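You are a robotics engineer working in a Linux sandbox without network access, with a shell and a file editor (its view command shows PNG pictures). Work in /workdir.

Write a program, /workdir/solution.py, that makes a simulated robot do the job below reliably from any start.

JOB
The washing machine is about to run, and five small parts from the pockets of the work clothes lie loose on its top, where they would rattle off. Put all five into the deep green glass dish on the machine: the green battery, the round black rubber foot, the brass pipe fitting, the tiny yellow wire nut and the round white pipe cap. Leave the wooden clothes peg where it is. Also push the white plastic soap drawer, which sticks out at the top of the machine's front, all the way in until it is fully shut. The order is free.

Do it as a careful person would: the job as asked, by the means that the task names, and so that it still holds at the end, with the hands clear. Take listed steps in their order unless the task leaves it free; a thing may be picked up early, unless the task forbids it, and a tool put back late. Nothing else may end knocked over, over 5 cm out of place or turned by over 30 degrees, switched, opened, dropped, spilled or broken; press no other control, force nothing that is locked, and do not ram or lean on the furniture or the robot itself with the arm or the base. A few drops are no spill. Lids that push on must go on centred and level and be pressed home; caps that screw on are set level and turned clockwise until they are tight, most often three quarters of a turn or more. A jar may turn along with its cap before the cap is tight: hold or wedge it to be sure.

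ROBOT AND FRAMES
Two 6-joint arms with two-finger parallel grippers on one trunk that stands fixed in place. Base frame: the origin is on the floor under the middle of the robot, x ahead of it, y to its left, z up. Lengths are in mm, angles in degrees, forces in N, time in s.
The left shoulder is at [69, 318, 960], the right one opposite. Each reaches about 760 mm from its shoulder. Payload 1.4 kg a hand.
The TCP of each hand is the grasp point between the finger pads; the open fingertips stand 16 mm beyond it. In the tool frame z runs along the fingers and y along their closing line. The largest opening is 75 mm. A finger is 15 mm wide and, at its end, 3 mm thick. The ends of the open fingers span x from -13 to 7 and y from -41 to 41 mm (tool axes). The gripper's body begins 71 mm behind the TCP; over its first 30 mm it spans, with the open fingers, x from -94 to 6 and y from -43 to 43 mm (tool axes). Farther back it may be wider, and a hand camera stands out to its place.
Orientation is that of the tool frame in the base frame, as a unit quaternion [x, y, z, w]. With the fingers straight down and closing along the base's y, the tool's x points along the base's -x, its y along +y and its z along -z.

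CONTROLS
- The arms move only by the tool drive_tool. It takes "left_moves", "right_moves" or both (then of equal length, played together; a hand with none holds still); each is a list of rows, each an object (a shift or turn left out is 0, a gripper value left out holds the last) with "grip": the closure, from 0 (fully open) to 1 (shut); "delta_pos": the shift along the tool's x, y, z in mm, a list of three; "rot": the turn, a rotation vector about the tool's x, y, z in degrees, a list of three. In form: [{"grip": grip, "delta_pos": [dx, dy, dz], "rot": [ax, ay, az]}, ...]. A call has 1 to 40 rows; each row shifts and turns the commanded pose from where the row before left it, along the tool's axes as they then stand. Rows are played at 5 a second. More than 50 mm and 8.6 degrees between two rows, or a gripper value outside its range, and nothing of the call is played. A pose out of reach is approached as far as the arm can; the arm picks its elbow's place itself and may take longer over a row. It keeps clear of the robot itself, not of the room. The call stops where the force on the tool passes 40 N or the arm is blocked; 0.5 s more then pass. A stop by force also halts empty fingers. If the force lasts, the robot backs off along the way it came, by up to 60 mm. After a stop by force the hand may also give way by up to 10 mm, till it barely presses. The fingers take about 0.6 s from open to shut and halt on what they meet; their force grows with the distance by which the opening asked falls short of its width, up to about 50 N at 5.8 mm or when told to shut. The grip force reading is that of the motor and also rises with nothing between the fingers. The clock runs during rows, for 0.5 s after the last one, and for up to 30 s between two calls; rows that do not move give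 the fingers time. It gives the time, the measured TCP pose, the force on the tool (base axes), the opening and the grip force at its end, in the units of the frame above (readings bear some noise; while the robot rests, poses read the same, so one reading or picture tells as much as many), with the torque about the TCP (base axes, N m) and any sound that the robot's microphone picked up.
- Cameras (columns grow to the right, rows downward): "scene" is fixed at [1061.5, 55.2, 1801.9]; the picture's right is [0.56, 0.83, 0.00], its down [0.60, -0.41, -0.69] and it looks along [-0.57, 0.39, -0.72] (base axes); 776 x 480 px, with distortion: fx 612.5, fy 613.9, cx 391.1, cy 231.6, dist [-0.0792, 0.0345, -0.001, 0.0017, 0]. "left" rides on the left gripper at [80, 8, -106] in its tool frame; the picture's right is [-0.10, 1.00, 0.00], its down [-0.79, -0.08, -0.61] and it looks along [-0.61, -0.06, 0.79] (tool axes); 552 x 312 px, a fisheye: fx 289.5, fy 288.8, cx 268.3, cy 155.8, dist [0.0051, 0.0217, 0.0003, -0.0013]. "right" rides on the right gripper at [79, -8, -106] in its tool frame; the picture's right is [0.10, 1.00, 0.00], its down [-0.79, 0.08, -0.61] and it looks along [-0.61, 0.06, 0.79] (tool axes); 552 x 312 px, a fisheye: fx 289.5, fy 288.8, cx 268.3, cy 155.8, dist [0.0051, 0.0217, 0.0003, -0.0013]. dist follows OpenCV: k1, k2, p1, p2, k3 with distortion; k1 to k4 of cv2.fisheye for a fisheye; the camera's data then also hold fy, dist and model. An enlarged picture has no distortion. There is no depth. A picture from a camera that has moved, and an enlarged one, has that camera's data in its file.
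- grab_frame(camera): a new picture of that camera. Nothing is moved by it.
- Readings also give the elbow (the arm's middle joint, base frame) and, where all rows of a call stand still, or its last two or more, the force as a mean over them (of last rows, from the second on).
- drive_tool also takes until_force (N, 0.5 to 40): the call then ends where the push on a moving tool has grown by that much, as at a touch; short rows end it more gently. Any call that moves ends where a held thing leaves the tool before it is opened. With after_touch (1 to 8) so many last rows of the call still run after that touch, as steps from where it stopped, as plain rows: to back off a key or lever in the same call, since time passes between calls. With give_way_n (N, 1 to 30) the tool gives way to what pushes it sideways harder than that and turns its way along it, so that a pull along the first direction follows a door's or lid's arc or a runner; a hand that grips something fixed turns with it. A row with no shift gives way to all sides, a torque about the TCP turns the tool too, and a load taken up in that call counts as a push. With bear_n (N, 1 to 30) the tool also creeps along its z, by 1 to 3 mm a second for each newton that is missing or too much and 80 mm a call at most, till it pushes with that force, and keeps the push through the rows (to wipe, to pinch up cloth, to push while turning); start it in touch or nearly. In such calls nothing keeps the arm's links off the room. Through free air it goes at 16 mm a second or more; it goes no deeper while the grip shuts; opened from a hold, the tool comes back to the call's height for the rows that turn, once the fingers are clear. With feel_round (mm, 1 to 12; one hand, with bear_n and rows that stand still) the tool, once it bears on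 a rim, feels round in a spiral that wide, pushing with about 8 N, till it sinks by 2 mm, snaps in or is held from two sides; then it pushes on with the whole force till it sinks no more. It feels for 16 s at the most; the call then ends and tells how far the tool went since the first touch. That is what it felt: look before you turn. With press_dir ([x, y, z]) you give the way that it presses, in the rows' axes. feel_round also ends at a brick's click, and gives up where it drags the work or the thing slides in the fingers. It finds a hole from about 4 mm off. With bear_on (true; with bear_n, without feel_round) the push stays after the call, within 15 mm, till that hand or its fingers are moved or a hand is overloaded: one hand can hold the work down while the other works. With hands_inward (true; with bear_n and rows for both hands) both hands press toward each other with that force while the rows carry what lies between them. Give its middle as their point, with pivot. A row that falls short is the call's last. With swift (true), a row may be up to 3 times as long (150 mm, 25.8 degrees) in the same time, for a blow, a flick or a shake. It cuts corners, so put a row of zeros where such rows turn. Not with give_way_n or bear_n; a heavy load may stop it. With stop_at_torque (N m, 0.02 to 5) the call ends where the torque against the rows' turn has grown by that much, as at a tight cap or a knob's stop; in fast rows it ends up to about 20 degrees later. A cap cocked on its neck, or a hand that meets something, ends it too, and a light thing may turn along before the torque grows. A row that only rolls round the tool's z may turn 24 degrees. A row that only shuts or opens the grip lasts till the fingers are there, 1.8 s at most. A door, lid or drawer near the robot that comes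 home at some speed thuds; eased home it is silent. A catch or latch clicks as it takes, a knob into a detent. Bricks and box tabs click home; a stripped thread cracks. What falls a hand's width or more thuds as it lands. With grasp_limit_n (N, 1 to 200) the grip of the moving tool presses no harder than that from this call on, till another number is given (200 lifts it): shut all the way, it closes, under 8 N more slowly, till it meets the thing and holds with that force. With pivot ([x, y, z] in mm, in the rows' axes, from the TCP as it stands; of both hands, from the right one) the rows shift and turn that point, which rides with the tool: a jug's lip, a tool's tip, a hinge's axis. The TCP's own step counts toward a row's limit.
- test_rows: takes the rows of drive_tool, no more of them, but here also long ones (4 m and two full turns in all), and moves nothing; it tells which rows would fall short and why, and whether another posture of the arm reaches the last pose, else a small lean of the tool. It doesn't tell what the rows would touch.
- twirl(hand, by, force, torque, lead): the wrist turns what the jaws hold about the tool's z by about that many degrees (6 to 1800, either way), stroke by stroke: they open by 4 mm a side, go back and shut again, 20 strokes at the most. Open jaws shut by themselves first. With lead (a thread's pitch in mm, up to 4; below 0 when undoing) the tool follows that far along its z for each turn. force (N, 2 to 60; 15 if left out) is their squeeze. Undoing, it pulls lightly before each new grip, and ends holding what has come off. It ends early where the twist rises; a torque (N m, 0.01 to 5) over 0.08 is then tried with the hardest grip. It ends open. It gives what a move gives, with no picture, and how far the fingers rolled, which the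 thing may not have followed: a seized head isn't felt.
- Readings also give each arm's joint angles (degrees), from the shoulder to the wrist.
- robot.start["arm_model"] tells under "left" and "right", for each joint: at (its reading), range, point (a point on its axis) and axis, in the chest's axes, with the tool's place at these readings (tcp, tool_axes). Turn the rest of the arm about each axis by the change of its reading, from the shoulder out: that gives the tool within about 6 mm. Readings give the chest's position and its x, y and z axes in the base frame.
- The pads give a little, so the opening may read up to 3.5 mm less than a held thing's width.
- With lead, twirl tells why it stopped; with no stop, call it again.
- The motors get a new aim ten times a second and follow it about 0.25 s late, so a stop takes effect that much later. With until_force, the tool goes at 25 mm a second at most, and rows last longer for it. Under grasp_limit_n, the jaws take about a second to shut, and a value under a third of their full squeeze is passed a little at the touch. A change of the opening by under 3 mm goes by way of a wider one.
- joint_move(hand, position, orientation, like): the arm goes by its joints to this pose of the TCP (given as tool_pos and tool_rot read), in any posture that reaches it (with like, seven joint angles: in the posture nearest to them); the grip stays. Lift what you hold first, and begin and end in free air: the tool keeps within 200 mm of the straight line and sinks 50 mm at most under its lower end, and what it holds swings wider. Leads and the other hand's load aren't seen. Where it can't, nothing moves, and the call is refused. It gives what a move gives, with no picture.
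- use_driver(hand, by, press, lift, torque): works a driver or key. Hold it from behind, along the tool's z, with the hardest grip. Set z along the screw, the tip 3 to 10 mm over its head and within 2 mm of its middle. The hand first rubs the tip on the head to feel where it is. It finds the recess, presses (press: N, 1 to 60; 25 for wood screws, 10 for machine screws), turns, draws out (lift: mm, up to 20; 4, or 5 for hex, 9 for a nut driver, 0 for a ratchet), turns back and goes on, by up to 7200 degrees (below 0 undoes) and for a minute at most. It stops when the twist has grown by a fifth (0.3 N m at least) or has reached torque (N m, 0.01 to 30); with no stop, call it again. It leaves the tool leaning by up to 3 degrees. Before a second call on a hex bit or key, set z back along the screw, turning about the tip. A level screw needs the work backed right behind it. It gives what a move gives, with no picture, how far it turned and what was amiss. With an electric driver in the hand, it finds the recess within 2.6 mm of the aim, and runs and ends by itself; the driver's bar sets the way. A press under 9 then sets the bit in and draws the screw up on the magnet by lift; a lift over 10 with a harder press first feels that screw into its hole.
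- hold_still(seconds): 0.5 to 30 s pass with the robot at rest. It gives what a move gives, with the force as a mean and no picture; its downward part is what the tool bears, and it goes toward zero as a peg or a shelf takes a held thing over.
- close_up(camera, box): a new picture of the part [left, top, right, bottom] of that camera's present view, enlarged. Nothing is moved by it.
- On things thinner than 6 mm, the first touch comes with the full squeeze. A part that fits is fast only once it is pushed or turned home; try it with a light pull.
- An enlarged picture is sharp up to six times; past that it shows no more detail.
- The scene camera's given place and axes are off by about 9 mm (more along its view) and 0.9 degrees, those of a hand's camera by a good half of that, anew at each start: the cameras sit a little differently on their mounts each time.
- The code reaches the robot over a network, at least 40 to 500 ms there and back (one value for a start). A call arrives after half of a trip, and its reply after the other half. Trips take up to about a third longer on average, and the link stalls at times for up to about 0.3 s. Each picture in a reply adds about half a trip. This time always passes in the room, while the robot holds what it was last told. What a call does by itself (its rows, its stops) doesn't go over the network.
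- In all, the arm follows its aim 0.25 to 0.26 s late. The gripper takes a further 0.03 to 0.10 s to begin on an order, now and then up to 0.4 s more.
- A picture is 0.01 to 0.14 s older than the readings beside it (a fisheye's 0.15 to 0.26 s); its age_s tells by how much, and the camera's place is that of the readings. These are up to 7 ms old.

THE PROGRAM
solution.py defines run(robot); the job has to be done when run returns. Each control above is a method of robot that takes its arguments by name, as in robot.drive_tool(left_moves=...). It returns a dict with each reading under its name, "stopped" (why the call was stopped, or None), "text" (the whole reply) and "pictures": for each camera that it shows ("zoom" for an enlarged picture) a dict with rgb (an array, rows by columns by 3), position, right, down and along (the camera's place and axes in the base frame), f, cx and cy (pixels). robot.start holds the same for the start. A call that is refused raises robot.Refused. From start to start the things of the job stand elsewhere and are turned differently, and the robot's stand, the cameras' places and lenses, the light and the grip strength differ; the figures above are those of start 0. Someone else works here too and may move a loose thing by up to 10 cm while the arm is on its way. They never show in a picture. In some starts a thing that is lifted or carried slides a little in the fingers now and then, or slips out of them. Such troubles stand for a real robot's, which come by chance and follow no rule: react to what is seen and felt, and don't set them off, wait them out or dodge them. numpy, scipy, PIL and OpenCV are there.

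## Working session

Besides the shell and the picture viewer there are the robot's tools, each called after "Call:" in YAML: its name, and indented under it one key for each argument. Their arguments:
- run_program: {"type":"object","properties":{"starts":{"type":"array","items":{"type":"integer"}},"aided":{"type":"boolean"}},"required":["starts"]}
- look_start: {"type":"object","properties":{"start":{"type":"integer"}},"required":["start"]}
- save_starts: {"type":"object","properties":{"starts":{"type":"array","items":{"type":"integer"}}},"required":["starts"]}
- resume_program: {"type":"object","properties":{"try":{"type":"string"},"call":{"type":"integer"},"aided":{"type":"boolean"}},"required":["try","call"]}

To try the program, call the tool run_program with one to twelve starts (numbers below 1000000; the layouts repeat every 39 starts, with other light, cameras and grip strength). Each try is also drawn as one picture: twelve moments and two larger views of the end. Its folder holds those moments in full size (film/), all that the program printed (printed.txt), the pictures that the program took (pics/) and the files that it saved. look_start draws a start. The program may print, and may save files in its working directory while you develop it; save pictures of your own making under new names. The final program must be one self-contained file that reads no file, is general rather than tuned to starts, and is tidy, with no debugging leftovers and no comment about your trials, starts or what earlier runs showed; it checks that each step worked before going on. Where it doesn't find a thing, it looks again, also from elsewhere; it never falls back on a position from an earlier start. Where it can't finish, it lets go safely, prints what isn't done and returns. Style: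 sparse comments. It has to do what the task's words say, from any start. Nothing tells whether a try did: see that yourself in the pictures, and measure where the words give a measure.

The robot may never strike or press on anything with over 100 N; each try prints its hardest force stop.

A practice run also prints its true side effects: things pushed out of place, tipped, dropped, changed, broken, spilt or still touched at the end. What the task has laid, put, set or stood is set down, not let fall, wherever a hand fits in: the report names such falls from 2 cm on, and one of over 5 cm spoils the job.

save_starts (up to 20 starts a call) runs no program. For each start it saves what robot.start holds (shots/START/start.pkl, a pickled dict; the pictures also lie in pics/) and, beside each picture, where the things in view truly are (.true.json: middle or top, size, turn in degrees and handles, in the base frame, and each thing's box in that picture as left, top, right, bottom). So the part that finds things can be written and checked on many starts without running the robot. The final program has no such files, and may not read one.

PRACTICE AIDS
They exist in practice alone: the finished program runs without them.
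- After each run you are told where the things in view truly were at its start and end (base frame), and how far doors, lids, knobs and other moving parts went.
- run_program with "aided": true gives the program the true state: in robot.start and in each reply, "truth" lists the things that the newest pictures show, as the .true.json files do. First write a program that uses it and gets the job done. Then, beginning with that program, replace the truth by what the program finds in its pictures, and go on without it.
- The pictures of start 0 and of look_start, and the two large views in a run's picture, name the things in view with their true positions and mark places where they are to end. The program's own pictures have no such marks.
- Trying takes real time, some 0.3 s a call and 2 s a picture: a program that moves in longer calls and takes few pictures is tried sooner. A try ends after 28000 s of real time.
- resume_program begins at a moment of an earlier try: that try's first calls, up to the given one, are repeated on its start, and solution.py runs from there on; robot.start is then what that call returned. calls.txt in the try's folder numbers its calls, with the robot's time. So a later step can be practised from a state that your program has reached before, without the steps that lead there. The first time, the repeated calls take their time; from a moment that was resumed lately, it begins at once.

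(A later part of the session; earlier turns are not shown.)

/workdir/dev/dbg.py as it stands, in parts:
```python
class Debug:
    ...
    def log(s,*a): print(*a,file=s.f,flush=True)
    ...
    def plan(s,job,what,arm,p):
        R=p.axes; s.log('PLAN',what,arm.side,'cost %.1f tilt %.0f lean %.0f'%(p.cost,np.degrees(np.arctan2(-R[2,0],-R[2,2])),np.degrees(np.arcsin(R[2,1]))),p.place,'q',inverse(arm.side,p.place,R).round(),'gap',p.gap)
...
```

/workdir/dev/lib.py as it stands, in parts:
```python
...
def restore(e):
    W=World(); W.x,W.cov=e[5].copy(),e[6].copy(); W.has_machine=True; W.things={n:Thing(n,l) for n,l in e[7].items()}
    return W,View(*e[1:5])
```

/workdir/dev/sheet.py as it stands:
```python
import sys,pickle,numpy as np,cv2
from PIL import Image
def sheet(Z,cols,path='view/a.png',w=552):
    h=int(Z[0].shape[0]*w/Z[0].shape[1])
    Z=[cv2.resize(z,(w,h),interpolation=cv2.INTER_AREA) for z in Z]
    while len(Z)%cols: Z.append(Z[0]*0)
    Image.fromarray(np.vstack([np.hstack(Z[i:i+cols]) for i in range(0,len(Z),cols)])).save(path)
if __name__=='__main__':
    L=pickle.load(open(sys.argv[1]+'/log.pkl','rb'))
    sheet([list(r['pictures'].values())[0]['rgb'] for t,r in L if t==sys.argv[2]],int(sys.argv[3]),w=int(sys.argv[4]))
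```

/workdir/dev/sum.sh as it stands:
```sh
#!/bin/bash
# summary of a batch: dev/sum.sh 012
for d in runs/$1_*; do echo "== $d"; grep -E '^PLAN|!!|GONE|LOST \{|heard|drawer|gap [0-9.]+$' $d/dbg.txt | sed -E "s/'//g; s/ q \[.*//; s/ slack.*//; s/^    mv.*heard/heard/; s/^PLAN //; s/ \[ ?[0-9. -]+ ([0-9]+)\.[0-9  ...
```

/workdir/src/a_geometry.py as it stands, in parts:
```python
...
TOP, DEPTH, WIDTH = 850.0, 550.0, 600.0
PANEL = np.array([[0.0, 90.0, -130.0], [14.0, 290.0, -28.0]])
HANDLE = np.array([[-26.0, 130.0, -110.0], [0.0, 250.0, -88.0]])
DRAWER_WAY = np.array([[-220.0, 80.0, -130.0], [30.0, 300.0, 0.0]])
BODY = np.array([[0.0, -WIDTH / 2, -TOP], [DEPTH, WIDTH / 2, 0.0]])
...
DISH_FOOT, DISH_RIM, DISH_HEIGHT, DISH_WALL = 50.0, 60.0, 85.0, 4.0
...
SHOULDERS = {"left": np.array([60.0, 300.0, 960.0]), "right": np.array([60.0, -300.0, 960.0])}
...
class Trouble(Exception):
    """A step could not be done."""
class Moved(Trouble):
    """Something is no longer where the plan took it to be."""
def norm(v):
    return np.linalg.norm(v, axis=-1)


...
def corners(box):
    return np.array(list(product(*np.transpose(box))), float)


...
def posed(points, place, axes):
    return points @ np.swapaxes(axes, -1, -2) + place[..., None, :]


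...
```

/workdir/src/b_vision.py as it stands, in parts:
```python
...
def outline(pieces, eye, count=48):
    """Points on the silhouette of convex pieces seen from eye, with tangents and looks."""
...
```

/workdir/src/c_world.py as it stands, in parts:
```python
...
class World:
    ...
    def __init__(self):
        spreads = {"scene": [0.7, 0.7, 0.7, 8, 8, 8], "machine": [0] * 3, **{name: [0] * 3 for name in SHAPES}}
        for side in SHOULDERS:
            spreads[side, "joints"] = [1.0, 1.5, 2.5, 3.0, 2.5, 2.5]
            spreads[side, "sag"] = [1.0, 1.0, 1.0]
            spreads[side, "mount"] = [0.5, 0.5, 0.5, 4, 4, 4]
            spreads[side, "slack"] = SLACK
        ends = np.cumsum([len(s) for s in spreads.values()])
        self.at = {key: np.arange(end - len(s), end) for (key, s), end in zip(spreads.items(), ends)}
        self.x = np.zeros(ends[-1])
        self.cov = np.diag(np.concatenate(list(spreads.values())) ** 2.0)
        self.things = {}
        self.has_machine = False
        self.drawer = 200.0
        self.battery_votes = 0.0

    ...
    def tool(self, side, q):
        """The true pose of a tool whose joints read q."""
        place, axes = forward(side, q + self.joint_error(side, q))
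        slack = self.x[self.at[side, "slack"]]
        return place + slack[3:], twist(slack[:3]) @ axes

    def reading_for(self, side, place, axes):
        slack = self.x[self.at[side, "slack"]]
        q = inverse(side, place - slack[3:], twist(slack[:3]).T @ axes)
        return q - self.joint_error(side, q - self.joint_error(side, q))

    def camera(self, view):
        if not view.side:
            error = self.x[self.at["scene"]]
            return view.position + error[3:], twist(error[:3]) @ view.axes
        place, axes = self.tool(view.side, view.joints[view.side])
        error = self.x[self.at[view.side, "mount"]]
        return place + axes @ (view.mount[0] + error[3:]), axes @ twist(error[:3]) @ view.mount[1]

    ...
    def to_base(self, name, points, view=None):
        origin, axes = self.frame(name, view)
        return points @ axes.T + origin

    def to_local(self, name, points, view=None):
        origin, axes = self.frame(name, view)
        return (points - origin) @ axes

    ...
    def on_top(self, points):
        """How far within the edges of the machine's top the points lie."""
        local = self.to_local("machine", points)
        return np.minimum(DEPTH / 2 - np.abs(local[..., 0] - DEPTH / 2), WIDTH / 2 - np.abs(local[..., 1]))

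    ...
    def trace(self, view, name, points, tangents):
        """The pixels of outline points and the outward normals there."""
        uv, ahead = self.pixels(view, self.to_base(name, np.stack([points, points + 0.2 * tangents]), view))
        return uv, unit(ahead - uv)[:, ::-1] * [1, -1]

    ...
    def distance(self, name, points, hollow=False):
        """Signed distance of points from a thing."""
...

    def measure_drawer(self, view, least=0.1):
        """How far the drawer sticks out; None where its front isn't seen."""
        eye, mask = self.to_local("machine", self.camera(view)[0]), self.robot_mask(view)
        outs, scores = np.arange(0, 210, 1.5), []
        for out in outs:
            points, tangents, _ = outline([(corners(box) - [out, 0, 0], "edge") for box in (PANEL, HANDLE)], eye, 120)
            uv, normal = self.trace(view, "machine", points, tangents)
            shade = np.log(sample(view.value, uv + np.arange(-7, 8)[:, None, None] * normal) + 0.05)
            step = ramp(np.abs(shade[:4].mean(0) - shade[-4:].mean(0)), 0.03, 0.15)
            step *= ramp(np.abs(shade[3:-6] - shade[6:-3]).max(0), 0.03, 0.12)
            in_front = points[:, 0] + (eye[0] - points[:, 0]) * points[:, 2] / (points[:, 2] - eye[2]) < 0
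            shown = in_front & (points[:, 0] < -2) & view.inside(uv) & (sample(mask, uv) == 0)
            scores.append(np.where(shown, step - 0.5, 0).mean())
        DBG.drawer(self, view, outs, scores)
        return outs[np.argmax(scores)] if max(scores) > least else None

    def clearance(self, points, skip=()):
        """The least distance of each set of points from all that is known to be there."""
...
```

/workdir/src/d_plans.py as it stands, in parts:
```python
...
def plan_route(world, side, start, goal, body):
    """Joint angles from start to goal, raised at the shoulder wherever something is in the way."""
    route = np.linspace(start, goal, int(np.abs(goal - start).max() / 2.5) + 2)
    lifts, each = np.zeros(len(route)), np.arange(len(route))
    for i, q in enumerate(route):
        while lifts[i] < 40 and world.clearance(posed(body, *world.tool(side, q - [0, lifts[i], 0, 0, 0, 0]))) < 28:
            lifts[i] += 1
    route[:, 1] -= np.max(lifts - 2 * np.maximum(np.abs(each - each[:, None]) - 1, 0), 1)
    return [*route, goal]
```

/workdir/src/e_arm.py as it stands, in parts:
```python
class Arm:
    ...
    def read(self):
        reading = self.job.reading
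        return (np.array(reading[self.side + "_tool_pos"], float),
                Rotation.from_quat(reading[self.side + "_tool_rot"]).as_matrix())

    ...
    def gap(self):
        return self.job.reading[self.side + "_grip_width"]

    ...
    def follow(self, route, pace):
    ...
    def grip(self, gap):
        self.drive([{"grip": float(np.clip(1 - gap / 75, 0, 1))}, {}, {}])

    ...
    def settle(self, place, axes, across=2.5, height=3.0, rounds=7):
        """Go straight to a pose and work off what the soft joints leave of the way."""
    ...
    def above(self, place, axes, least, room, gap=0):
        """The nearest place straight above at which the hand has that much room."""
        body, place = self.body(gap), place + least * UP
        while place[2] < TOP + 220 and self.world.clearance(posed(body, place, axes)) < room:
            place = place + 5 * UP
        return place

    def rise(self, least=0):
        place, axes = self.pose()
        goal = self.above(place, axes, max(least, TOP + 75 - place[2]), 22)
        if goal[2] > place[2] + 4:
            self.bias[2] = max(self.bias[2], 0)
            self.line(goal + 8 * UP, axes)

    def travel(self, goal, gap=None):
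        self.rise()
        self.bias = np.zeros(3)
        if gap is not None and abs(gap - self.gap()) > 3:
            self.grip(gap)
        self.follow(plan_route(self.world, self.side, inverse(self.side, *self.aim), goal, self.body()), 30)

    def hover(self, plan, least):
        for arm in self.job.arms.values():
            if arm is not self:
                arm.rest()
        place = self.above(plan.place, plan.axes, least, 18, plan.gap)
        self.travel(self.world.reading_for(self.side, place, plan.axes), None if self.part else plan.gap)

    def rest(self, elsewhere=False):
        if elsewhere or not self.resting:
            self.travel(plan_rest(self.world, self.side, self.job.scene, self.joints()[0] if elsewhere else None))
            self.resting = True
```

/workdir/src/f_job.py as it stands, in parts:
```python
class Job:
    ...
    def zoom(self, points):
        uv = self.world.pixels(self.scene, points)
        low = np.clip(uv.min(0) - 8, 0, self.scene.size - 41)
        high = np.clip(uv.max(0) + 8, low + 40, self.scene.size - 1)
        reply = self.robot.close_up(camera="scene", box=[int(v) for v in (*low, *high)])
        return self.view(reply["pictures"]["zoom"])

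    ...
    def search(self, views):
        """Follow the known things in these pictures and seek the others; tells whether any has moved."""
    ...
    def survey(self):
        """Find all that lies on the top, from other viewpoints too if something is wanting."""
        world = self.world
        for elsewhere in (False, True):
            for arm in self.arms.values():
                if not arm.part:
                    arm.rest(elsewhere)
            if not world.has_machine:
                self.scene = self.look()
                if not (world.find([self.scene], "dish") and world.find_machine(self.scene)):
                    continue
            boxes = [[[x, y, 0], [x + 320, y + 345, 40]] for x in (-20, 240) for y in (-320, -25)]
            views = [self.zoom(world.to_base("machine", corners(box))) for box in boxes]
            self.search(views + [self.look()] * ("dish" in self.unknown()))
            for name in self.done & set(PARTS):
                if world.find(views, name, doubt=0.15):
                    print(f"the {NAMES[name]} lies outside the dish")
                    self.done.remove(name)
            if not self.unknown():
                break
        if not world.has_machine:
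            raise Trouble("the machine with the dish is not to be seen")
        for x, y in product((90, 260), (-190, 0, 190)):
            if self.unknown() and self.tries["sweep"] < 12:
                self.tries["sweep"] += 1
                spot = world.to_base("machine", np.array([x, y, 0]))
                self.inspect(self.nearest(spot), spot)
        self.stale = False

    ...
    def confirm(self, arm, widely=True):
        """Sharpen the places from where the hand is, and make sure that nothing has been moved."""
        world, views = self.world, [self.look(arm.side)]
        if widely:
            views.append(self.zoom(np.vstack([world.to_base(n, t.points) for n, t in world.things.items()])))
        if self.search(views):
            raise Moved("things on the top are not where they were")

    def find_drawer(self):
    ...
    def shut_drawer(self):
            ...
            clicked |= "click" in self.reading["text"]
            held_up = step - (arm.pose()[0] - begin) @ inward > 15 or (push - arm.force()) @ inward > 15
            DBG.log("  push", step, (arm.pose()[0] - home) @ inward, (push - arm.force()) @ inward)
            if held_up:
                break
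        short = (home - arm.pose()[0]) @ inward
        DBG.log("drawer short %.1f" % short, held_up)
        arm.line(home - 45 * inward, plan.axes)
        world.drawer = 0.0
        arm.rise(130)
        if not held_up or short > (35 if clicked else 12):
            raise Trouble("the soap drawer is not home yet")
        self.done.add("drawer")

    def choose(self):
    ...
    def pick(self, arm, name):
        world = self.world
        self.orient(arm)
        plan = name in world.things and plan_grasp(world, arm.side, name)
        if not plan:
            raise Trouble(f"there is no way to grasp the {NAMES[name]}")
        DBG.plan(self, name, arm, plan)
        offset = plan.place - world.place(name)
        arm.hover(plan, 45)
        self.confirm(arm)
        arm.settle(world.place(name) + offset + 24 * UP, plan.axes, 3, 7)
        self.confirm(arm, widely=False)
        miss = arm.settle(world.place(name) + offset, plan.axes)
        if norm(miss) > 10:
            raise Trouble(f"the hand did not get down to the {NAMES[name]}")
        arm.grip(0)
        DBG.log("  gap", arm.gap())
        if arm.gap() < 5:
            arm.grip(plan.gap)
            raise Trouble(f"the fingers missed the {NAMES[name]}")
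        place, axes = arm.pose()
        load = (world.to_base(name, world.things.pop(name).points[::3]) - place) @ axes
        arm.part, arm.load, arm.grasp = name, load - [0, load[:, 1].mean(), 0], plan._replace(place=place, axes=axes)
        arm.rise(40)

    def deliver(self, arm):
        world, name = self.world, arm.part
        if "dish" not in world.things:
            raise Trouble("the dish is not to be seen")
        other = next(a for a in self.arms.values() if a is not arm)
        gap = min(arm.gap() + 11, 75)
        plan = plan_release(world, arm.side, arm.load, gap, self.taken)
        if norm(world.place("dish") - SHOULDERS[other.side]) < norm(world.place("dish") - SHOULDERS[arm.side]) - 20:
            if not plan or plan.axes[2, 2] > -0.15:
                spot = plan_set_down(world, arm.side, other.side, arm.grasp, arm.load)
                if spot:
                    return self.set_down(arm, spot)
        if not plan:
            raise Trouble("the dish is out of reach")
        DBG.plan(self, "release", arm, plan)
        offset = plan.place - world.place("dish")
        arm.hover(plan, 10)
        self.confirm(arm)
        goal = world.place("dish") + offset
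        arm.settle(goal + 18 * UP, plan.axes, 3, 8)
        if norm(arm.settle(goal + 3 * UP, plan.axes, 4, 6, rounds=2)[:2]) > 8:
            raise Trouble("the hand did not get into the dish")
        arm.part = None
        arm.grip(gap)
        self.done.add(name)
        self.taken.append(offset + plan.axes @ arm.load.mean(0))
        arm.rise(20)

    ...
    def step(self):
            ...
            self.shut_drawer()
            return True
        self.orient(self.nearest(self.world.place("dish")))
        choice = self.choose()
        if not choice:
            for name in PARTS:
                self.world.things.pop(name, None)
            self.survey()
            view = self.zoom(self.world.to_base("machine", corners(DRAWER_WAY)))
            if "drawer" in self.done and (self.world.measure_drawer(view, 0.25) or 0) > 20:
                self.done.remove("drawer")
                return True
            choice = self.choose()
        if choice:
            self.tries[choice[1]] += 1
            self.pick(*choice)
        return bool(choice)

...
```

```bash
cd /workdir && dev/sum.sh 014 | cut -c1-1500
```

```text
== runs/014_start100014
 drawer view 103.5 0.26;push 103.5 right 0.6 t70 z801;heard: click;drawer short 6.4 True;foot right 0.1 t30 z871; gap 28.5;rel right 95.4 t72 z944;fitting right 0.5 t42 z870; gap 18.0;rel right 103.3 t72 z947;cap right 0.5 t42 z870; gap 28.9;rel right 100.5 t68 z947;nut right 1.3 t54 z869; gap 13.3;rel right 94.7 t80 z944;battery right 2.0 t50 z866; gap 13.3;rel right 94.2 t72 z947; drawer view 28.5 0.17;
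== runs/014_start1004
 drawer view 102.0 0.43;push 102.0 right 0.6 t70 z801;heard: click;drawer short 4.1 True;foot right 0.0 t22 z871; gap 27.3;rel right 67.7 t44 z923;!! things on the top are not where they were;rel right 67.7 t44 z923;nut right 0.1 t30 z871; gap 13.0;rel right 65.5 t40 z923;cap right 0.1 t30 z871; gap 29.0;rel right 74.9 t48 z923;battery right 0.2 t22 z868; gap 13.1;rel right 77.5 t48 z929;fitting right 0.9 t48 z869; gap 17.8;rel right 77.9 t48 z926; drawer view 123.0 0.31; drawer view 123.0 0.31;push 123.0 right 0.7 t70 z801;drawer short 3.7 True; drawer view 123.0 0.31; drawer view 123.0 0.31;push 123.0 right 0.7 t70 z801;drawer short 3.5 True; drawer view 123.0 0.31;
== runs/014_start2032
 drawer view 100.5 0.29;push 100.5 right 0.6 t70 z801;heard: click;drawer short 2.1 True;foot right 0.1 t30 z871; gap 28.2;rel right 99.5 t72 z947;cap right 0.5 t42 z870; gap 28.7;rel right 99.9 t80 z947;fitting right 0.6 t44 z870; gap 19.8;rel right 103.4 t80 z947;battery right 0.8 t46 z867; gap 13.3;rel right 101.0 t80 z947;nut right 1.6 t58 z868; gap 14.0;rel right 100.5 t72 z947; drawer view 15.0 0.11;
== runs/014_start3010
 drawer view 100.5 0.28;push 100.5 right 0.6 t70 z801;heard: click;drawer short 2.4 True;nut right 0.0 t22 z871; gap 13.1;rel right 57.2 t44 z914;foot right 0.0 t22 z871; gap 27.7;rel right 67.8 t40 z923;fitting right 0.0 t22 z871; gap 18.0;rel right 76.9 t36 z929;battery right 0.1 t22 z868; gap 13.5;rel right 70.4 t40 z917;cap right 0.1 t30 z871; gap 28.8;rel right 77.4 t44 z929; drawer view 3.0 0.19;
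== runs/014_start4025
 drawer view 99.0 0.37;push 99.0 right 0.9 t70 z801;heard: click;drawer short 2.9 True;fitting right 0.0 t22 z871; gap 17.9;rel right 96.5 t68 z941;foot right 0.0 t22 z871; gap 27.5;rel right 92.3 t72 z941;nut right 0.1 t30 z871; gap 13.3;rel right 93.0 t68 z941;cap right 1.0 t50 z869; gap 28.4;rel right 97.2 t68 z947;battery right 1.4 t38 z867; gap 13.2;rel right 94.8 t68 z947; drawer view 48.0 0.34; drawer view 48.0 0.34;push 48.0 right 0.7 t70 z801;drawer short 3.8 True; drawer view 48.0 0.35; drawer view 48.0 0.35;push 48.0 right 0.7 t70 z801;drawer short 3.8 True; drawer view 48.0 0.34;
== runs/014_start5002
 drawer view 97.5 0.32;push 97.5 right 0.6 t70 z801;heard: click;drawer short 3.7 True;foot right 0.6 t42 z870; gap 27.0;rel right 91.8 t68 z944;fitting right 0.8 t46 z870; gap 17.9;rel right 98.6 t76 z944;nut right 1.1 t52 z869; gap 12.9;rel right 94.3 t80 z944;battery right 1.6 t54 z866; gap 13.2;rel right 94.5 t72 z947;cap right 2.2 t64 z867; gap 28.8;rel right 99.4 t76 z947; drawer view 85.5 0.19;
== runs/014_start70018
 drawer view 100.5 0.43;push 100.5 right 0.6 t70 z801;heard: click;drawer short 3.6 True;foot right 0.0 t22 z871; gap 28.2;rel right 71.2 t48 z923;fitting right 0.0 t22 z871; gap 18.0;rel right 75.1 t44 z923;nut right 0.0 t22 z871; gap 13.0;rel right 73.3 t48 z926;cap right 0.1 t30 z871; gap 28.9;rel right 80.0 t40 z935;battery right 0.2 t30 z868; gap 13.2;rel right 75.3 t44 z935; drawer view 3.0 0.24;
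== runs/014_start80043
 drawer view 100.5 0.32;push 100.5 left 3.2 t60 lean -20 z803;heard: click;drawer short 5.1 True;nut left 0.0 t22 z871; gap 13.5;rel left 71.7 t52 z926;foot left 0.0 t22 z871; gap 27.0;rel left 81.2 t52 z935;fitting left 0.0 t22 z871; gap 20.3;rel left 82.6 t56 z926;cap left 0.0 t22 z871; gap 28.8;rel left 90.2 t60 z938;battery left 0.7 t30 z868; gap 13.4;rel left 84.7 t52 z935; drawer view 4.5 0.10;
== runs/014_start90029
 drawer view 99.0 0.31;push 99.0 right 0.7 t70 z801;heard: click;drawer short 3.0 True;nut right 0.0 t22 z871; gap 14.1;rel right 60.1 t40 z914;foot right 0.0 t22 z871; gap 27.2;rel right 69.1 t36 z926;fitting right 0.0 t22 z871; gap 19.1;rel right 77.1 t44 z917;battery right 0.1 t22 z868; gap 13.1;rel right 73.0 t40 z929;cap right 0.4 t30 z871; gap 28.9;rel right 85.6 t40 z929; drawer view 46.5 0.31; drawer view 46.5 0.31;push 46.5 right 0.6 t70 z801;drawer short 2.6 True; drawer view 48.0 0.31; drawer view 46.5 0.31;push 46.5 right 0.6 t70 z801;drawer short 3.1 True; drawer view 46.5 0.31;
```

```bash
cd /workdir && cat > dev/t17.py <<'E'
exec(open('/workdir/dev/lib.py').read())
class D2(_D):
    def drawer(s,W,v,outs,sc): s.r=outs,np.array(sc)
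DBG=D2(); Z=[]
for d in sorted(sum([glob.glob('runs/%s_*'%a) for a in sys.argv[1:]],[])):
    L=[e for e in pickle.load(open(d+'/views.pkl','rb')) if e[0]=='drawer']; txt=''
    for k,e in enumerate((L[0],L[-1])):
        W,v=restore(e); W.measure_drawer(v); o,sc=DBG.r
        pk=[i for i in np.argsort(-sc) if sc[i]>=sc[max(i-5,0):i+6].max()][:3]
        txt+=' | '+' '.join('%.0f:%.2f'%(o[i],sc[i]) for i in pk)
        if d.split('start')[1] in ('1004','4025','90029'):
            im=v.picture['rgb'].copy(); eye=W.to_local('machine',W.camera(v)[0])
            p,t,_=outline([(corners(b)-[o[pk[0]],0,0],'edge') for b in (PANEL,HANDLE)],eye,120)
            for a in W.trace(v,'machine',p,t)[0]: cv2.circle(im,tuple(a.round().astype(int)),1,(255,0,0),-1)
            Z.append(im)
    print(d[5:],txt)
if Z: sheet(Z[0::2]+Z[1::2],3,w=640)
E
python dev/t17.py 012 013 014
```

```text
012_start0  | 100:0.29 6:-0.04 72:-0.06 | 3:0.09 92:-0.02 52:-0.10
012_start12  | 99:0.14 152:0.03 81:0.00 | 2:0.07 208:-0.09 94:-0.09
012_start14  | 99:0.37 114:0.02 76:-0.01 | 80:0.14 90:0.08 68:0.06
012_start16  | 100:0.06 16:0.03 86:0.00 | 3:0.16 18:0.01 186:-0.02
012_start24  | 102:0.36 87:-0.07 122:-0.11 | 4:0.19 18:0.13 40:0.08
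012_start9  | 104:0.33 84:-0.02 160:-0.05 | 4:0.20 160:0.02 32:-0.04
013_start42  | 94:0.20 166:0.01 114:-0.01 | 3:0.07 188:-0.14 75:-0.18
013_start44  | 99:0.36 114:-0.06 68:-0.07 | 4:0.10 93:-0.01 36:-0.07
013_start48  | 102:0.23 8:-0.07 76:-0.08 | 3:0.09 36:-0.02 80:-0.14
013_start63  | 99:0.31 122:0.08 84:0.05 | 6:0.12 180:-0.00 40:-0.13
013_start65  | 99:0.38 76:-0.06 0:-0.08 | 4:0.11 76:-0.09 60:-0.09
013_start72  | 102:0.31 8:-0.02 80:-0.04 | 3:0.11 24:-0.05 75:-0.19
013_start75  | 100:0.33 87:-0.02 76:-0.04 | 3:0.11 36:-0.12 54:-0.15
013_start77  | 99:0.30 86:-0.07 3:-0.09 | 3:0.15 16:-0.03 46:-0.14
014_start100014  | 104:0.26 148:0.02 188:-0.07 | 28:0.17 12:0.15 45:0.12
014_start1004  | 102:0.43 120:0.17 138:0.14 | 123:0.31 96:0.18 108:0.17
014_start2032  | 100:0.29 82:0.01 51:-0.04 | 15:0.11 3:0.10 196:-0.13
014_start3010  | 100:0.28 16:-0.05 2:-0.11 | 3:0.19 44:-0.01 28:-0.03
014_start4025  | 99:0.37 70:-0.01 48:-0.08 | 48:0.34 68:0.23 58:0.22
014_start5002  | 98:0.32 114:0.01 75:-0.08 | 86:0.19 98:0.19 72:0.11
014_start70018  | 100:0.43 0:-0.10 16:-0.13 | 3:0.24 26:-0.01 45:-0.07
014_start80043  | 100:0.32 75:-0.01 6:-0.06 | 4:0.10 36:-0.10 54:-0.15
014_start90029  | 99:0.31 72:-0.00 48:-0.11 | 46:0.31 28:0.20 15:0.16
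```

View /workdir/view/a.png

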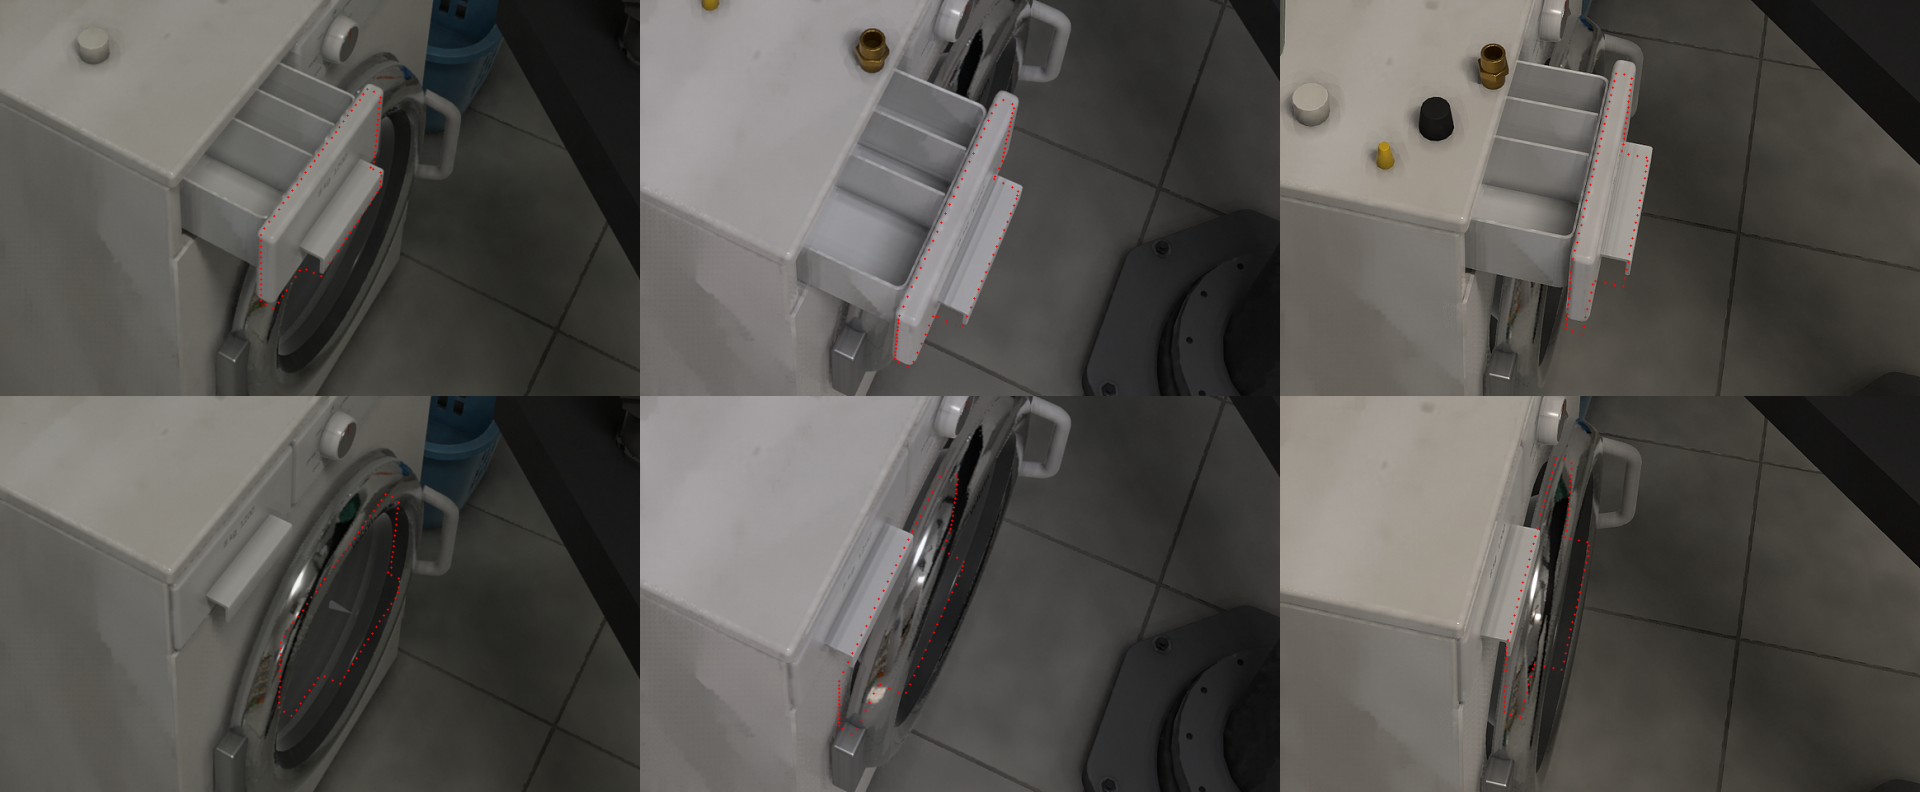

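```bash
cd /workdir && cat > dev/t18.py <<'E'
import glob,json,re,sys,numpy as np,ast
for d in sorted(sum([glob.glob('runs/%s_*'%a) for a in sys.argv[1:]],[])):
    if not glob.glob(d+'/dbg.txt'): continue
    s=int(d.split('start')[1]); T={}
    for f in glob.glob('shots/%d/pics/*.true.json'%(s%39)):
        J=json.load(open(f))
        for t in (J['things'] if isinstance(J,dict) else J): T[t['name'].split()[-1].replace('nipple','fitting')]=np.array(t['centre'])
    L=open(d+'/dbg.txt').read().split('\n'); F={}
    for l in L:
        if l.startswith('  FOUND'):
            for n,ly,p in ast.literal_eval(l[8:l.index(' LOST')]): F.setdefault(n,np.array(p))
    D={n:(F[n]-T[n])[:2] for n in F if n in T}; m=np.median(list(D.values()),0)
    g=[];cur=None
    for l in L:
        if l.startswith('  gap'): cur=[float(l.split()[1])]; g.append(cur)
        elif cur is not None and l.startswith('    mv'):
            v=float(re.search(r' g ([-0-9.]+)',l).group(1))
            if v>cur[0]+6: cur=None
            else: cur.append(v)
    print(d[5:],'max dev %.0f'%max(np.linalg.norm(v-m) for v in D.values()),len(D),' '.join('%.1f'%(c[-1]-c[0]) for c in g))
E
python dev/t18.py 012 013 014; cat runs/014_start60071/* 2>/dev/null | head
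```

```text
012_start0 max dev 2 5 0.0 0.0 0.0 0.0 0.0
012_start12 max dev 3 5 0.0 -0.1 0.0 0.0 0.0
012_start14 max dev 3 6 0.0 0.0 0.0 0.0 0.0
012_start16 max dev 5 6 0.0 0.0 0.0 0.0 0.0 0.0
012_start24 max dev 2 6 0.0 0.0 0.0 0.0
012_start9 max dev 3 6 0.0 0.0 0.0 0.0
013_start42 max dev 16 5 0.0 0.0 0.0 0.0 0.0
013_start44 max dev 1 6 0.0 -0.5 -1.0 0.0 0.0
013_start48 max dev 1 6 -0.1 0.0 0.0 -0.6 0.0
013_start63 max dev 2 6 0.0 0.0 0.0 0.0 0.0
013_start65 max dev 629 6 0.0 0.0 0.0 0.0
013_start72 max dev 7 6 0.0 0.0 0.0 0.0 0.0
013_start75 max dev 3 6 0.0 0.0 0.0 -0.3 0.0
013_start77 max dev 2 6 0.0 0.0 0.0 0.0 0.0
014_start100014 max dev 2 6 -0.1 0.0 0.0 -0.1 -0.2
014_start1004 max dev 11 6 0.0 0.0 0.0 0.0 0.0
014_start2032 max dev 2 6 0.0 0.0 0.0 0.0 0.0
014_start3010 max dev 2 6 0.0 0.0 0.0 0.0 0.0
014_start4025 max dev 9 6 -0.1 -0.1 -0.1 0.0 0.0
014_start5002 max dev 5 5 0.0 0.0 0.0 0.0 0.0
014_start70018 max dev 2 5 0.0 0.0 0.0 -0.2 0.0
014_start80043 max dev 2 6 -1.3 0.0 0.0 0.0 -0.1
014_start90029 max dev 3 6 0.0 0.0 0.0 0.0 0.0
```

```bash
cd /workdir && python - <<'E'
def sub(p,*pairs):
    s=open(p).read()
    for a,b in pairs:
        assert s.count(a)==1,(p,a,s.count(a)); s=s.replace(a,b)
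    open(p,'w').write(s)
sub('src/c_world.py',
('def measure_drawer(self, view, least=0.1):','def measure_drawer(self, view):'),
('if max(scores) > least else None','if max(scores) > 0.1 else None'))
sub('src/d_plans.py',
('''    """Joint angles from start to goal, raised at the shoulder wherever something is in the way."""
''','''    """Joint angles toward a goal, raised at the shoulder over all that is in the way or may be put there."""
    def room(q):
        points = posed(body, *world.tool(side, q))
        near_dish = norm((points - world.place("dish"))[:, :2]) < DISH_RIM + 110
        return min(world.clearance(points) - 28, points[near_dish, 2].min(initial=np.inf) - TOP - DISH_HEIGHT - 18)

'''),
('''while lifts[i] < 40 and world.clearance(posed(body, *world.tool(side, q - [0, lifts[i], 0, 0, 0, 0]))) < 28:''',
 '''while lifts[i] < 40 and room(q - [0, lifts[i], 0, 0, 0, 0]) < 0:'''),
('    return [*route, goal]','    return route'))
sub('src/e_arm.py',
('''    def hover(self, plan, least):
        for arm in self.job.arms.values():
            if arm is not self:
                arm.rest()
        place = self.above(plan.place, plan.axes, least, 18, plan.gap)
        self.travel(self.world.reading_for(self.side, place, plan.axes), None if self.part else plan.gap)
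''','''    def joints_over(self, plan, least):
        return self.world.reading_for(self.side, self.above(plan.place, plan.axes, least, 18, plan.gap), plan.axes)

    def hover(self, plan, least):
        for arm in self.job.arms.values():
            if arm is not self:
                arm.rest()
        self.travel(self.joints_over(plan, least), None if self.part else plan.gap)
'''))
sub('src/f_job.py',
('''            views.append(self.zoom(np.vstack([world.to_base(n, t.points) for n, t in world.things.items()])))
        if self.search(views):
            raise Moved("things on the top are not where they were")
''','''            bodies = [world.to_base(name, thing.points) for name, thing in world.things.items()]
            views.append(self.zoom(np.vstack([world.place("dish"), *bodies])))
        if self.search(views):
            raise Moved("things on the top are not where they were")

    def approach(self, arm, plan, least):
        """Come in high, and go lower only while everything is still in its place."""
        arm.hover(plan, least)
        self.confirm(arm)
        arm.follow([arm.joints_over(plan, least)], 15)
        self.confirm(arm, widely=False)
'''),
('''        world = self.world
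        self.find_drawer()
''','''        world = self.world
        if world.drawer == DRAWER_TRAVEL:
            self.find_drawer()
'''),
('''        world.drawer = 0.0
        arm.rise(130)
        if not held_up or short > (35 if clicked else 12):
            raise Trouble("the soap drawer is not home yet")
        self.done.add("drawer")
''','''        if held_up and short < (35 if clicked else 12):
            self.done.add("drawer")
            world.drawer = 0.0
        arm.rise(130)
'''),
('''        arm.hover(plan, 45)
        self.confirm(arm)
        arm.settle(world''','''        self.approach(arm, plan, 45)
        arm.settle(world'''),
('''        arm.hover(plan, 10)
        self.confirm(arm)
''','''        self.approach(arm, plan, 10)
'''),
('''        arm.hover(plan, 45)
        self.confirm(arm)
''','''        self.approach(arm, plan, 45)
'''),
('''            view = self.zoom(self.world.to_base("machine", corners(DRAWER_WAY)))
            if "drawer" in self.done and (self.world.measure_drawer(view, 0.25) or 0) > 20:
                self.done.remove("drawer")
                return True
''',''))
sub('src/a_geometry.py',('DRAWER_WAY = ','DRAWER_TRAVEL = 200.0\nDRAWER_WAY = '))
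sub('src/c_world.py',('self.drawer = 200.0','self.drawer = DRAWER_TRAVEL'),('np.arange(0, 210, 1.5)','np.arange(0, DRAWER_TRAVEL, 1.5)'))
E
cat > dev/sub.py <<'E'
def sub(p,*pairs):
    s=open(p).read()
    for a,b in pairs:
        assert s.count(a)==1,(p,a,s.count(a)); s=s.replace(a,b)
    open(p,'w').write(s)
E
cat > dev/fault.py <<'E'

_rng=np.random.default_rng(1); _hit=set(); _pick,_deliver,_survey=Job.pick,Job.deliver,Job.survey; _T={}
def _shift(job,name):
    W=job.world; i=W.at[name][:2]; x=W.x[i].copy()
    for _ in range(200):
        a=_rng.uniform(0,6.3); W.x[i]=x+_rng.uniform(15,100)*np.array([np.cos(a),np.sin(a)]); p=W.place(name)
        r=W.things[name].half_length
        if W.on_top(p)>r+10 and all(W.distance(o,p)>r+25 for o in W.things if o!=name) and min(norm(p-s) for s in SHOULDERS.values())<(770 if name=='dish' else 700): break
    else: W.x[i]=x
    DBG.log('!! FAULT shift',name,W.x[i]-x)
def pick(job,arm,name):
    if 'move' in FAULT and name not in _hit: _hit.add(name); _shift(job,name)
    return _pick(job,arm,name)
def deliver(job,arm):
    k=('d',arm.part)
    if k not in _hit:
        _hit.add(k)
        if 'move' in FAULT and len(job.taken)%2==0: _shift(job,'dish')
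        if 'slip' in FAULT:
            DBG.log('!! FAULT slip',arm.part); p,arm.part=arm.part,None; arm.grip(arm.gap()+8); arm.grip(0); arm.part=p
    return _deliver(job,arm)
Job.pick,Job.deliver=pick,deliver
E
cat > dev/build.py <<'E'
import glob,sys,re
src=''.join(open(f).read() for f in sorted(glob.glob('/workdir/src/*.py')))
if 'final' in sys.argv: src=''.join(l for l in src.splitlines(True) if not l.strip().startswith('DBG.'))
else:
    src+=open('/workdir/dev/dbg.py').read()
    if sys.argv[1:]: src+='FAULT=%r\n'%sys.argv[1:]+open('/workdir/dev/fault.py').read()
compile(src,'solution.py','exec'); open('/workdir/solution.py','w').write(src); print(len(src.splitlines()),'lines')
E
python dev/build.py move; python -c "
print([(s,s%39) for s in (11,41,60,61,62,66,67,69,70,71,73,74,76)])"
```

```text
1368 lines
[(11, 11), (41, 2), (60, 21), (61, 22), (62, 23), (66, 27), (67, 28), (69, 30), (70, 31), (71, 32), (73, 34), (74, 35), (76, 37)]
```

Call:
run_program:
  starts: [11,41,60,61]
  aided: true

```text
start 11: the program ran to its end; ended at 463 s after 216 calls; force stops 0; side effects: none; picture: runs/015_start11/film.png
truly, at the start (base frame, mm): small battery middle [269.0, -622.0, 857.0], turned -75.0 degrees; glass dish middle [508.0, -689.0, 893.0], turned 107.0 degrees; chair foot middle [214.0, -655.0, 863.0], turned -40.0 degrees; brass nipple middle [436.0, -465.0, 868.0], turned 123.0 degrees; wire nut middle [319.0, -564.0, 861.0], turned -63.0 degrees; pipe cap middle [525.0, -351.0, 861.0], turned -168.0 degrees; washing machine soap drawer middle [412.0, -362.0, 770.0], slid to 100.0 (shut 0.0, open 200.0); washing machine power button middle [186.0, -611.0, 760.0], slid to -0.0 (shut 0.0, open 2.0); washing machine start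 button middle [112.0, -685.0, 760.0], slid to -0.0 (shut 0.0, open 2.0); washing machine program dial middle [290.0, -495.0, 776.0], turned to -0.0 degrees (shut 0.0, open 315.0); clothes peg middle [344.0, -788.0, 855.0], turned -45.0 degrees
truly, at the end (base frame, mm): glass dish middle [530.0, -763.0, 893.0], turned 118.0 degrees; chair foot middle [472.0, -789.0, 863.0], turned 48.0 degrees; brass nipple middle [525.0, -782.0, 863.0], turned 54.0 degrees; pipe cap middle [537.0, -759.0, 865.0], turned 77.0 degrees; washing machine soap drawer middle [483.0, -432.0, 770.0], slid to -0.0 (shut 0.0, open 200.0); washing machine program dial middle [290.0, -495.0, 776.0], turned to -0.0 degrees (shut 0.0, open 315.0); washing machine power button middle [186.0, -611.0, 760.0], slid to -0.0 (shut 0.0, open 2.0); washing machine start button middle [112.0, -685.0, 760.0], slid to -0.0 (shut 0.0, open 2.0)
truly, parts that move: washing machine soap drawer slides from 0 (shut) to 200 (open) mm: 100 at the start, -0 to 100 on the way, -0 at the end; washing machine power button slides from 0 (shut) to 2 (open) mm: -0 at the start, -0 to -0 on the way, -0 at the end; washing machine start button slides from 0 (shut) to 2 (open) mm: -0 at the start, -0 to -0 on the way, -0 at the end; washing machine program dial turns from 0 (shut) to 315 (open) degrees: -0 at the start, -0 to -0 on the way, -0 at the end; washing machine door turns from 0 (shut) to 130 (open) degrees: 0 at the start, 0 to 0 on the way, 0 at the end; washing machine drum turns from 0 (shut) to 120 (open) degrees: 0 at the start, 0 to 0 on the way, 0 at the end
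things on the top are not where they were
things on the top are not where they were
things on the top are not where they were
things on the top are not where they were
things on the top are not where they were
things on the top are not where they were
the hand did not get into the dish
the pipe fitting lies outside the dish
All five parts are in the dish and the soap drawer is shut.

start 41: the program ran to its end; ended at 314 s after 197 calls; force stops 0; side effects: none; picture: runs/015_start41/film.png
truly, at the start (base frame, mm): small battery middle [547.0, -212.0, 857.0], turned -11.0 degrees; glass dish middle [758.0, -406.0, 893.0], turned 10.0 degrees; chair foot middle [486.0, -252.0, 863.0], turned -37.0 degrees; brass nipple middle [676.0, -218.0, 868.0], turned 92.0 degrees; wire nut middle [716.0, -143.0, 861.0], turned 12.0 degrees; pipe cap middle [658.0, -69.0, 861.0], turned -88.0 degrees; washing machine soap drawer middle [589.0, -44.0, 770.0], slid to 100.0 (shut 0.0, open 200.0); washing machine power button middle [363.0, -293.0, 760.0], slid to -0.0 (shut 0.0, open 2.0); washing machine start button middle [289.0, -367.0, 760.0], slid to -0.0 (shut 0.0, open 2.0); washing machine program dial middle [467.0, -177.0, 776.0], turned to -0.0 degrees (shut 0.0, open 315.0); clothes peg middle [646.0, -505.0, 855.0], turned -45.0 degrees
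truly, at the end (base frame, mm): small battery middle [764.0, -391.0, 861.0], turned -14.0 degrees; glass dish middle [757.0, -408.0, 893.0], turned 11.0 degrees; chair foot middle [758.0, -415.0, 867.0], turned -54.0 degrees; brass nipple middle [914.0, -264.0, 859.0], turned -142.0 degrees; wire nut middle [788.0, -416.0, 860.0], turned -108.0 degrees; pipe cap middle [729.0, -406.0, 871.0], turned -42.0 degrees; washing machine soap drawer middle [659.0, -114.0, 770.0], slid to -0.0 (shut 0.0, open 200.0); washing machine start button middle [289.0, -367.0, 760.0], slid to -0.0 (shut 0.0, open 2.0); washing machine power button middle [363.0, -293.0, 760.0], slid to -0.0 (shut 0.0, open 2.0); washing machine program dial middle [467.0, -177.0, 776.0], turned to -0.0 degrees (shut 0.0, open 315.0)
truly, parts that move: washing machine soap drawer slides from 0 (shut) to 200 (open) mm: 100 at the start, -0 to 100 on the way, -0 at the end; washing machine power button slides from 0 (shut) to 2 (open) mm: -0 at the start, -0 to -0 on the way, -0 at the end; washing machine start button slides from 0 (shut) to 2 (open) mm: -0 at the start, -0 to -0 on the way, -0 at the end; washing machine program dial turns from 0 (shut) to 315 (open) degrees: -0 at the start, -0 to -0 on the way, -0 at the end; washing machine door turns from 0 (shut) to 130 (open) degrees: 0 at the start, 0 to 0 on the way, 0 at the end
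things on the top are not where they were
things on the top are not where they were
things on the top are not where they were
things on the top are not where they were
the pipe fitting lies outside the dish
things on the top are not where they were
things on the top are not where they were
Not done: pipe fitting

start 60: the program ran to its end; ended at 338 s after 217 calls; force stops 0; side effects: none; picture: runs/015_start60/film.png
truly, at the start (base frame, mm): small battery middle [712.0, -356.0, 857.0], turned 176.0 degrees; glass dish middle [757.0, -197.0, 893.0], turned -157.0 degrees; chair foot middle [598.0, -197.0, 863.0], turned -161.0 degrees; brass nipple middle [611.0, -140.0, 868.0], turned 145.0 degrees; wire nut middle [674.0, -49.0, 861.0], turned -119.0 degrees; pipe cap middle [640.0, 26.0, 861.0], turned 39.0 degrees; washing machine soap drawer middle [547.0, 36.0, 770.0], slid to 100.0 (shut 0.0, open 200.0); washing machine power button middle [564.0, -300.0, 760.0], slid to -0.0 (shut 0.0, open 2.0); washing machine start button middle [564.0, -405.0, 760.0], slid to -0.0 (shut 0.0, open 2.0); washing machine program dial middle [556.0, -145.0, 776.0], turned to -0.0 degrees (shut 0.0, open 315.0); clothes peg middle [800.0, -329.0, 855.0], turned 0.0 degrees
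truly, at the end (base frame, mm): small battery middle [735.0, -182.0, 861.0], turned 54.0 degrees; glass dish middle [757.0, -197.0, 893.0], turned -157.0 degrees; chair foot middle [777.0, -178.0, 867.0], turned 93.0 degrees; brass nipple middle [746.0, -202.0, 863.0], turned 157.0 degrees; wire nut middle [741.0, -228.0, 860.0], turned 80.0 degrees; pipe cap middle [780.0, -211.0, 869.0], turned -11.0 degrees; washing machine soap drawer middle [647.0, 36.0, 770.0], slid to -0.0 (shut 0.0, open 200.0)
truly, parts that move: washing machine soap drawer slides from 0 (shut) to 200 (open) mm: 100 at the start, -0 to 100 on the way, -0 at the end; washing machine power button slides from 0 (shut) to 2 (open) mm: -0 at the start, -0 to -0 on the way, -0 at the end; washing machine start button slides from 0 (shut) to 2 (open) mm: -0 at the start, -0 to -0 on the way, -0 at the end; washing machine program dial turns from 0 (shut) to 315 (open) degrees: -0 at the start, -0 to -0 on the way, -0 at the end; washing machine door turns from 0 (shut) to 130 (open) degrees: 0 at the start, 0 to 0 on the way, 0 at the end
things on the top are not where they were
things on the top are not where they were
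things on the top are not where they were
things on the top are not where they were
things on the top are not where they were
the battery lies outside the dish
things on the top are not where they were
All five parts are in the dish and the soap drawer is shut.

start 61: the program ran to its end; ended at 318 s after 200 calls; force stops 0; side effects: none; picture: runs/015_start61/film.png
truly, at the start (base frame, mm): small battery middle [359.0, -487.0, 857.0], turned -134.0 degrees; glass dish middle [653.0, -471.0, 893.0], turned -89.0 degrees; chair foot middle [484.0, -252.0, 863.0], turned 74.0 degrees; brass nipple middle [533.0, -281.0, 868.0], turned 111.0 degrees; wire nut middle [687.0, -345.0, 861.0], turned -2.0 degrees; pipe cap middle [593.0, -190.0, 861.0], turned 163.0 degrees; washing machine soap drawer middle [518.0, -114.0, 770.0], slid to 100.0 (shut 0.0, open 200.0); clothes peg middle [571.0, -571.0, 855.0], turned -45.0 degrees; washing machine program dial middle [396.0, -248.0, 776.0], turned to -0.0 degrees (shut 0.0, open 315.0)
truly, at the end (base frame, mm): glass dish middle [658.0, -450.0, 893.0], turned -98.0 degrees; chair foot middle [631.0, -434.0, 867.0], turned 133.0 degrees; brass nipple middle [678.0, -448.0, 872.0], turned -90.0 degrees; wire nut middle [781.0, -438.0, 856.0], turned 51.0 degrees; pipe cap middle [680.0, -452.0, 901.0], turned 131.0 degrees; washing machine soap drawer middle [589.0, -185.0, 770.0], slid to -0.0 (shut 0.0, open 200.0); washing machine start button middle [218.0, -437.0, 760.0], slid to -0.0 (shut 0.0, open 2.0); washing machine power button middle [293.0, -363.0, 760.0], slid to -0.0 (shut 0.0, open 2.0); washing machine program dial middle [396.0, -248.0, 776.0], turned to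 -0.0 degrees (shut 0.0, open 315.0)
truly, parts that move: washing machine soap drawer slides from 0 (shut) to 200 (open) mm: 100 at the start, -0 to 100 on the way, -0 at the end; washing machine program dial turns from 0 (shut) to 315 (open) degrees: -0 at the start, -0 to -0 on the way, -0 at the end; washing machine start button slides from 0 (shut) to 2 (open) mm: -0 at the start, -0 to -0 on the way, -0 at the end; washing machine power button slides from 0 (shut) to 2 (open) mm: -0 at the start, -0 to -0 on the way, -0 at the end; washing machine door turns from 0 (shut) to 130 (open) degrees: 0 at the start, 0 to 0 on the way, 0 at the end; washing machine drum turns from 0 (shut) to 120 (open) degrees: 0 at the start, 0 to 0 on the way, 0 at the end
things on the top are not where they were
things on the top are not where they were
things on the top are not where they were
things on the top are not where they were
things on the top are not where they were
the wire nut lies outside the dish
the pipe cap lies outside the dish
Not done: wire nut
```

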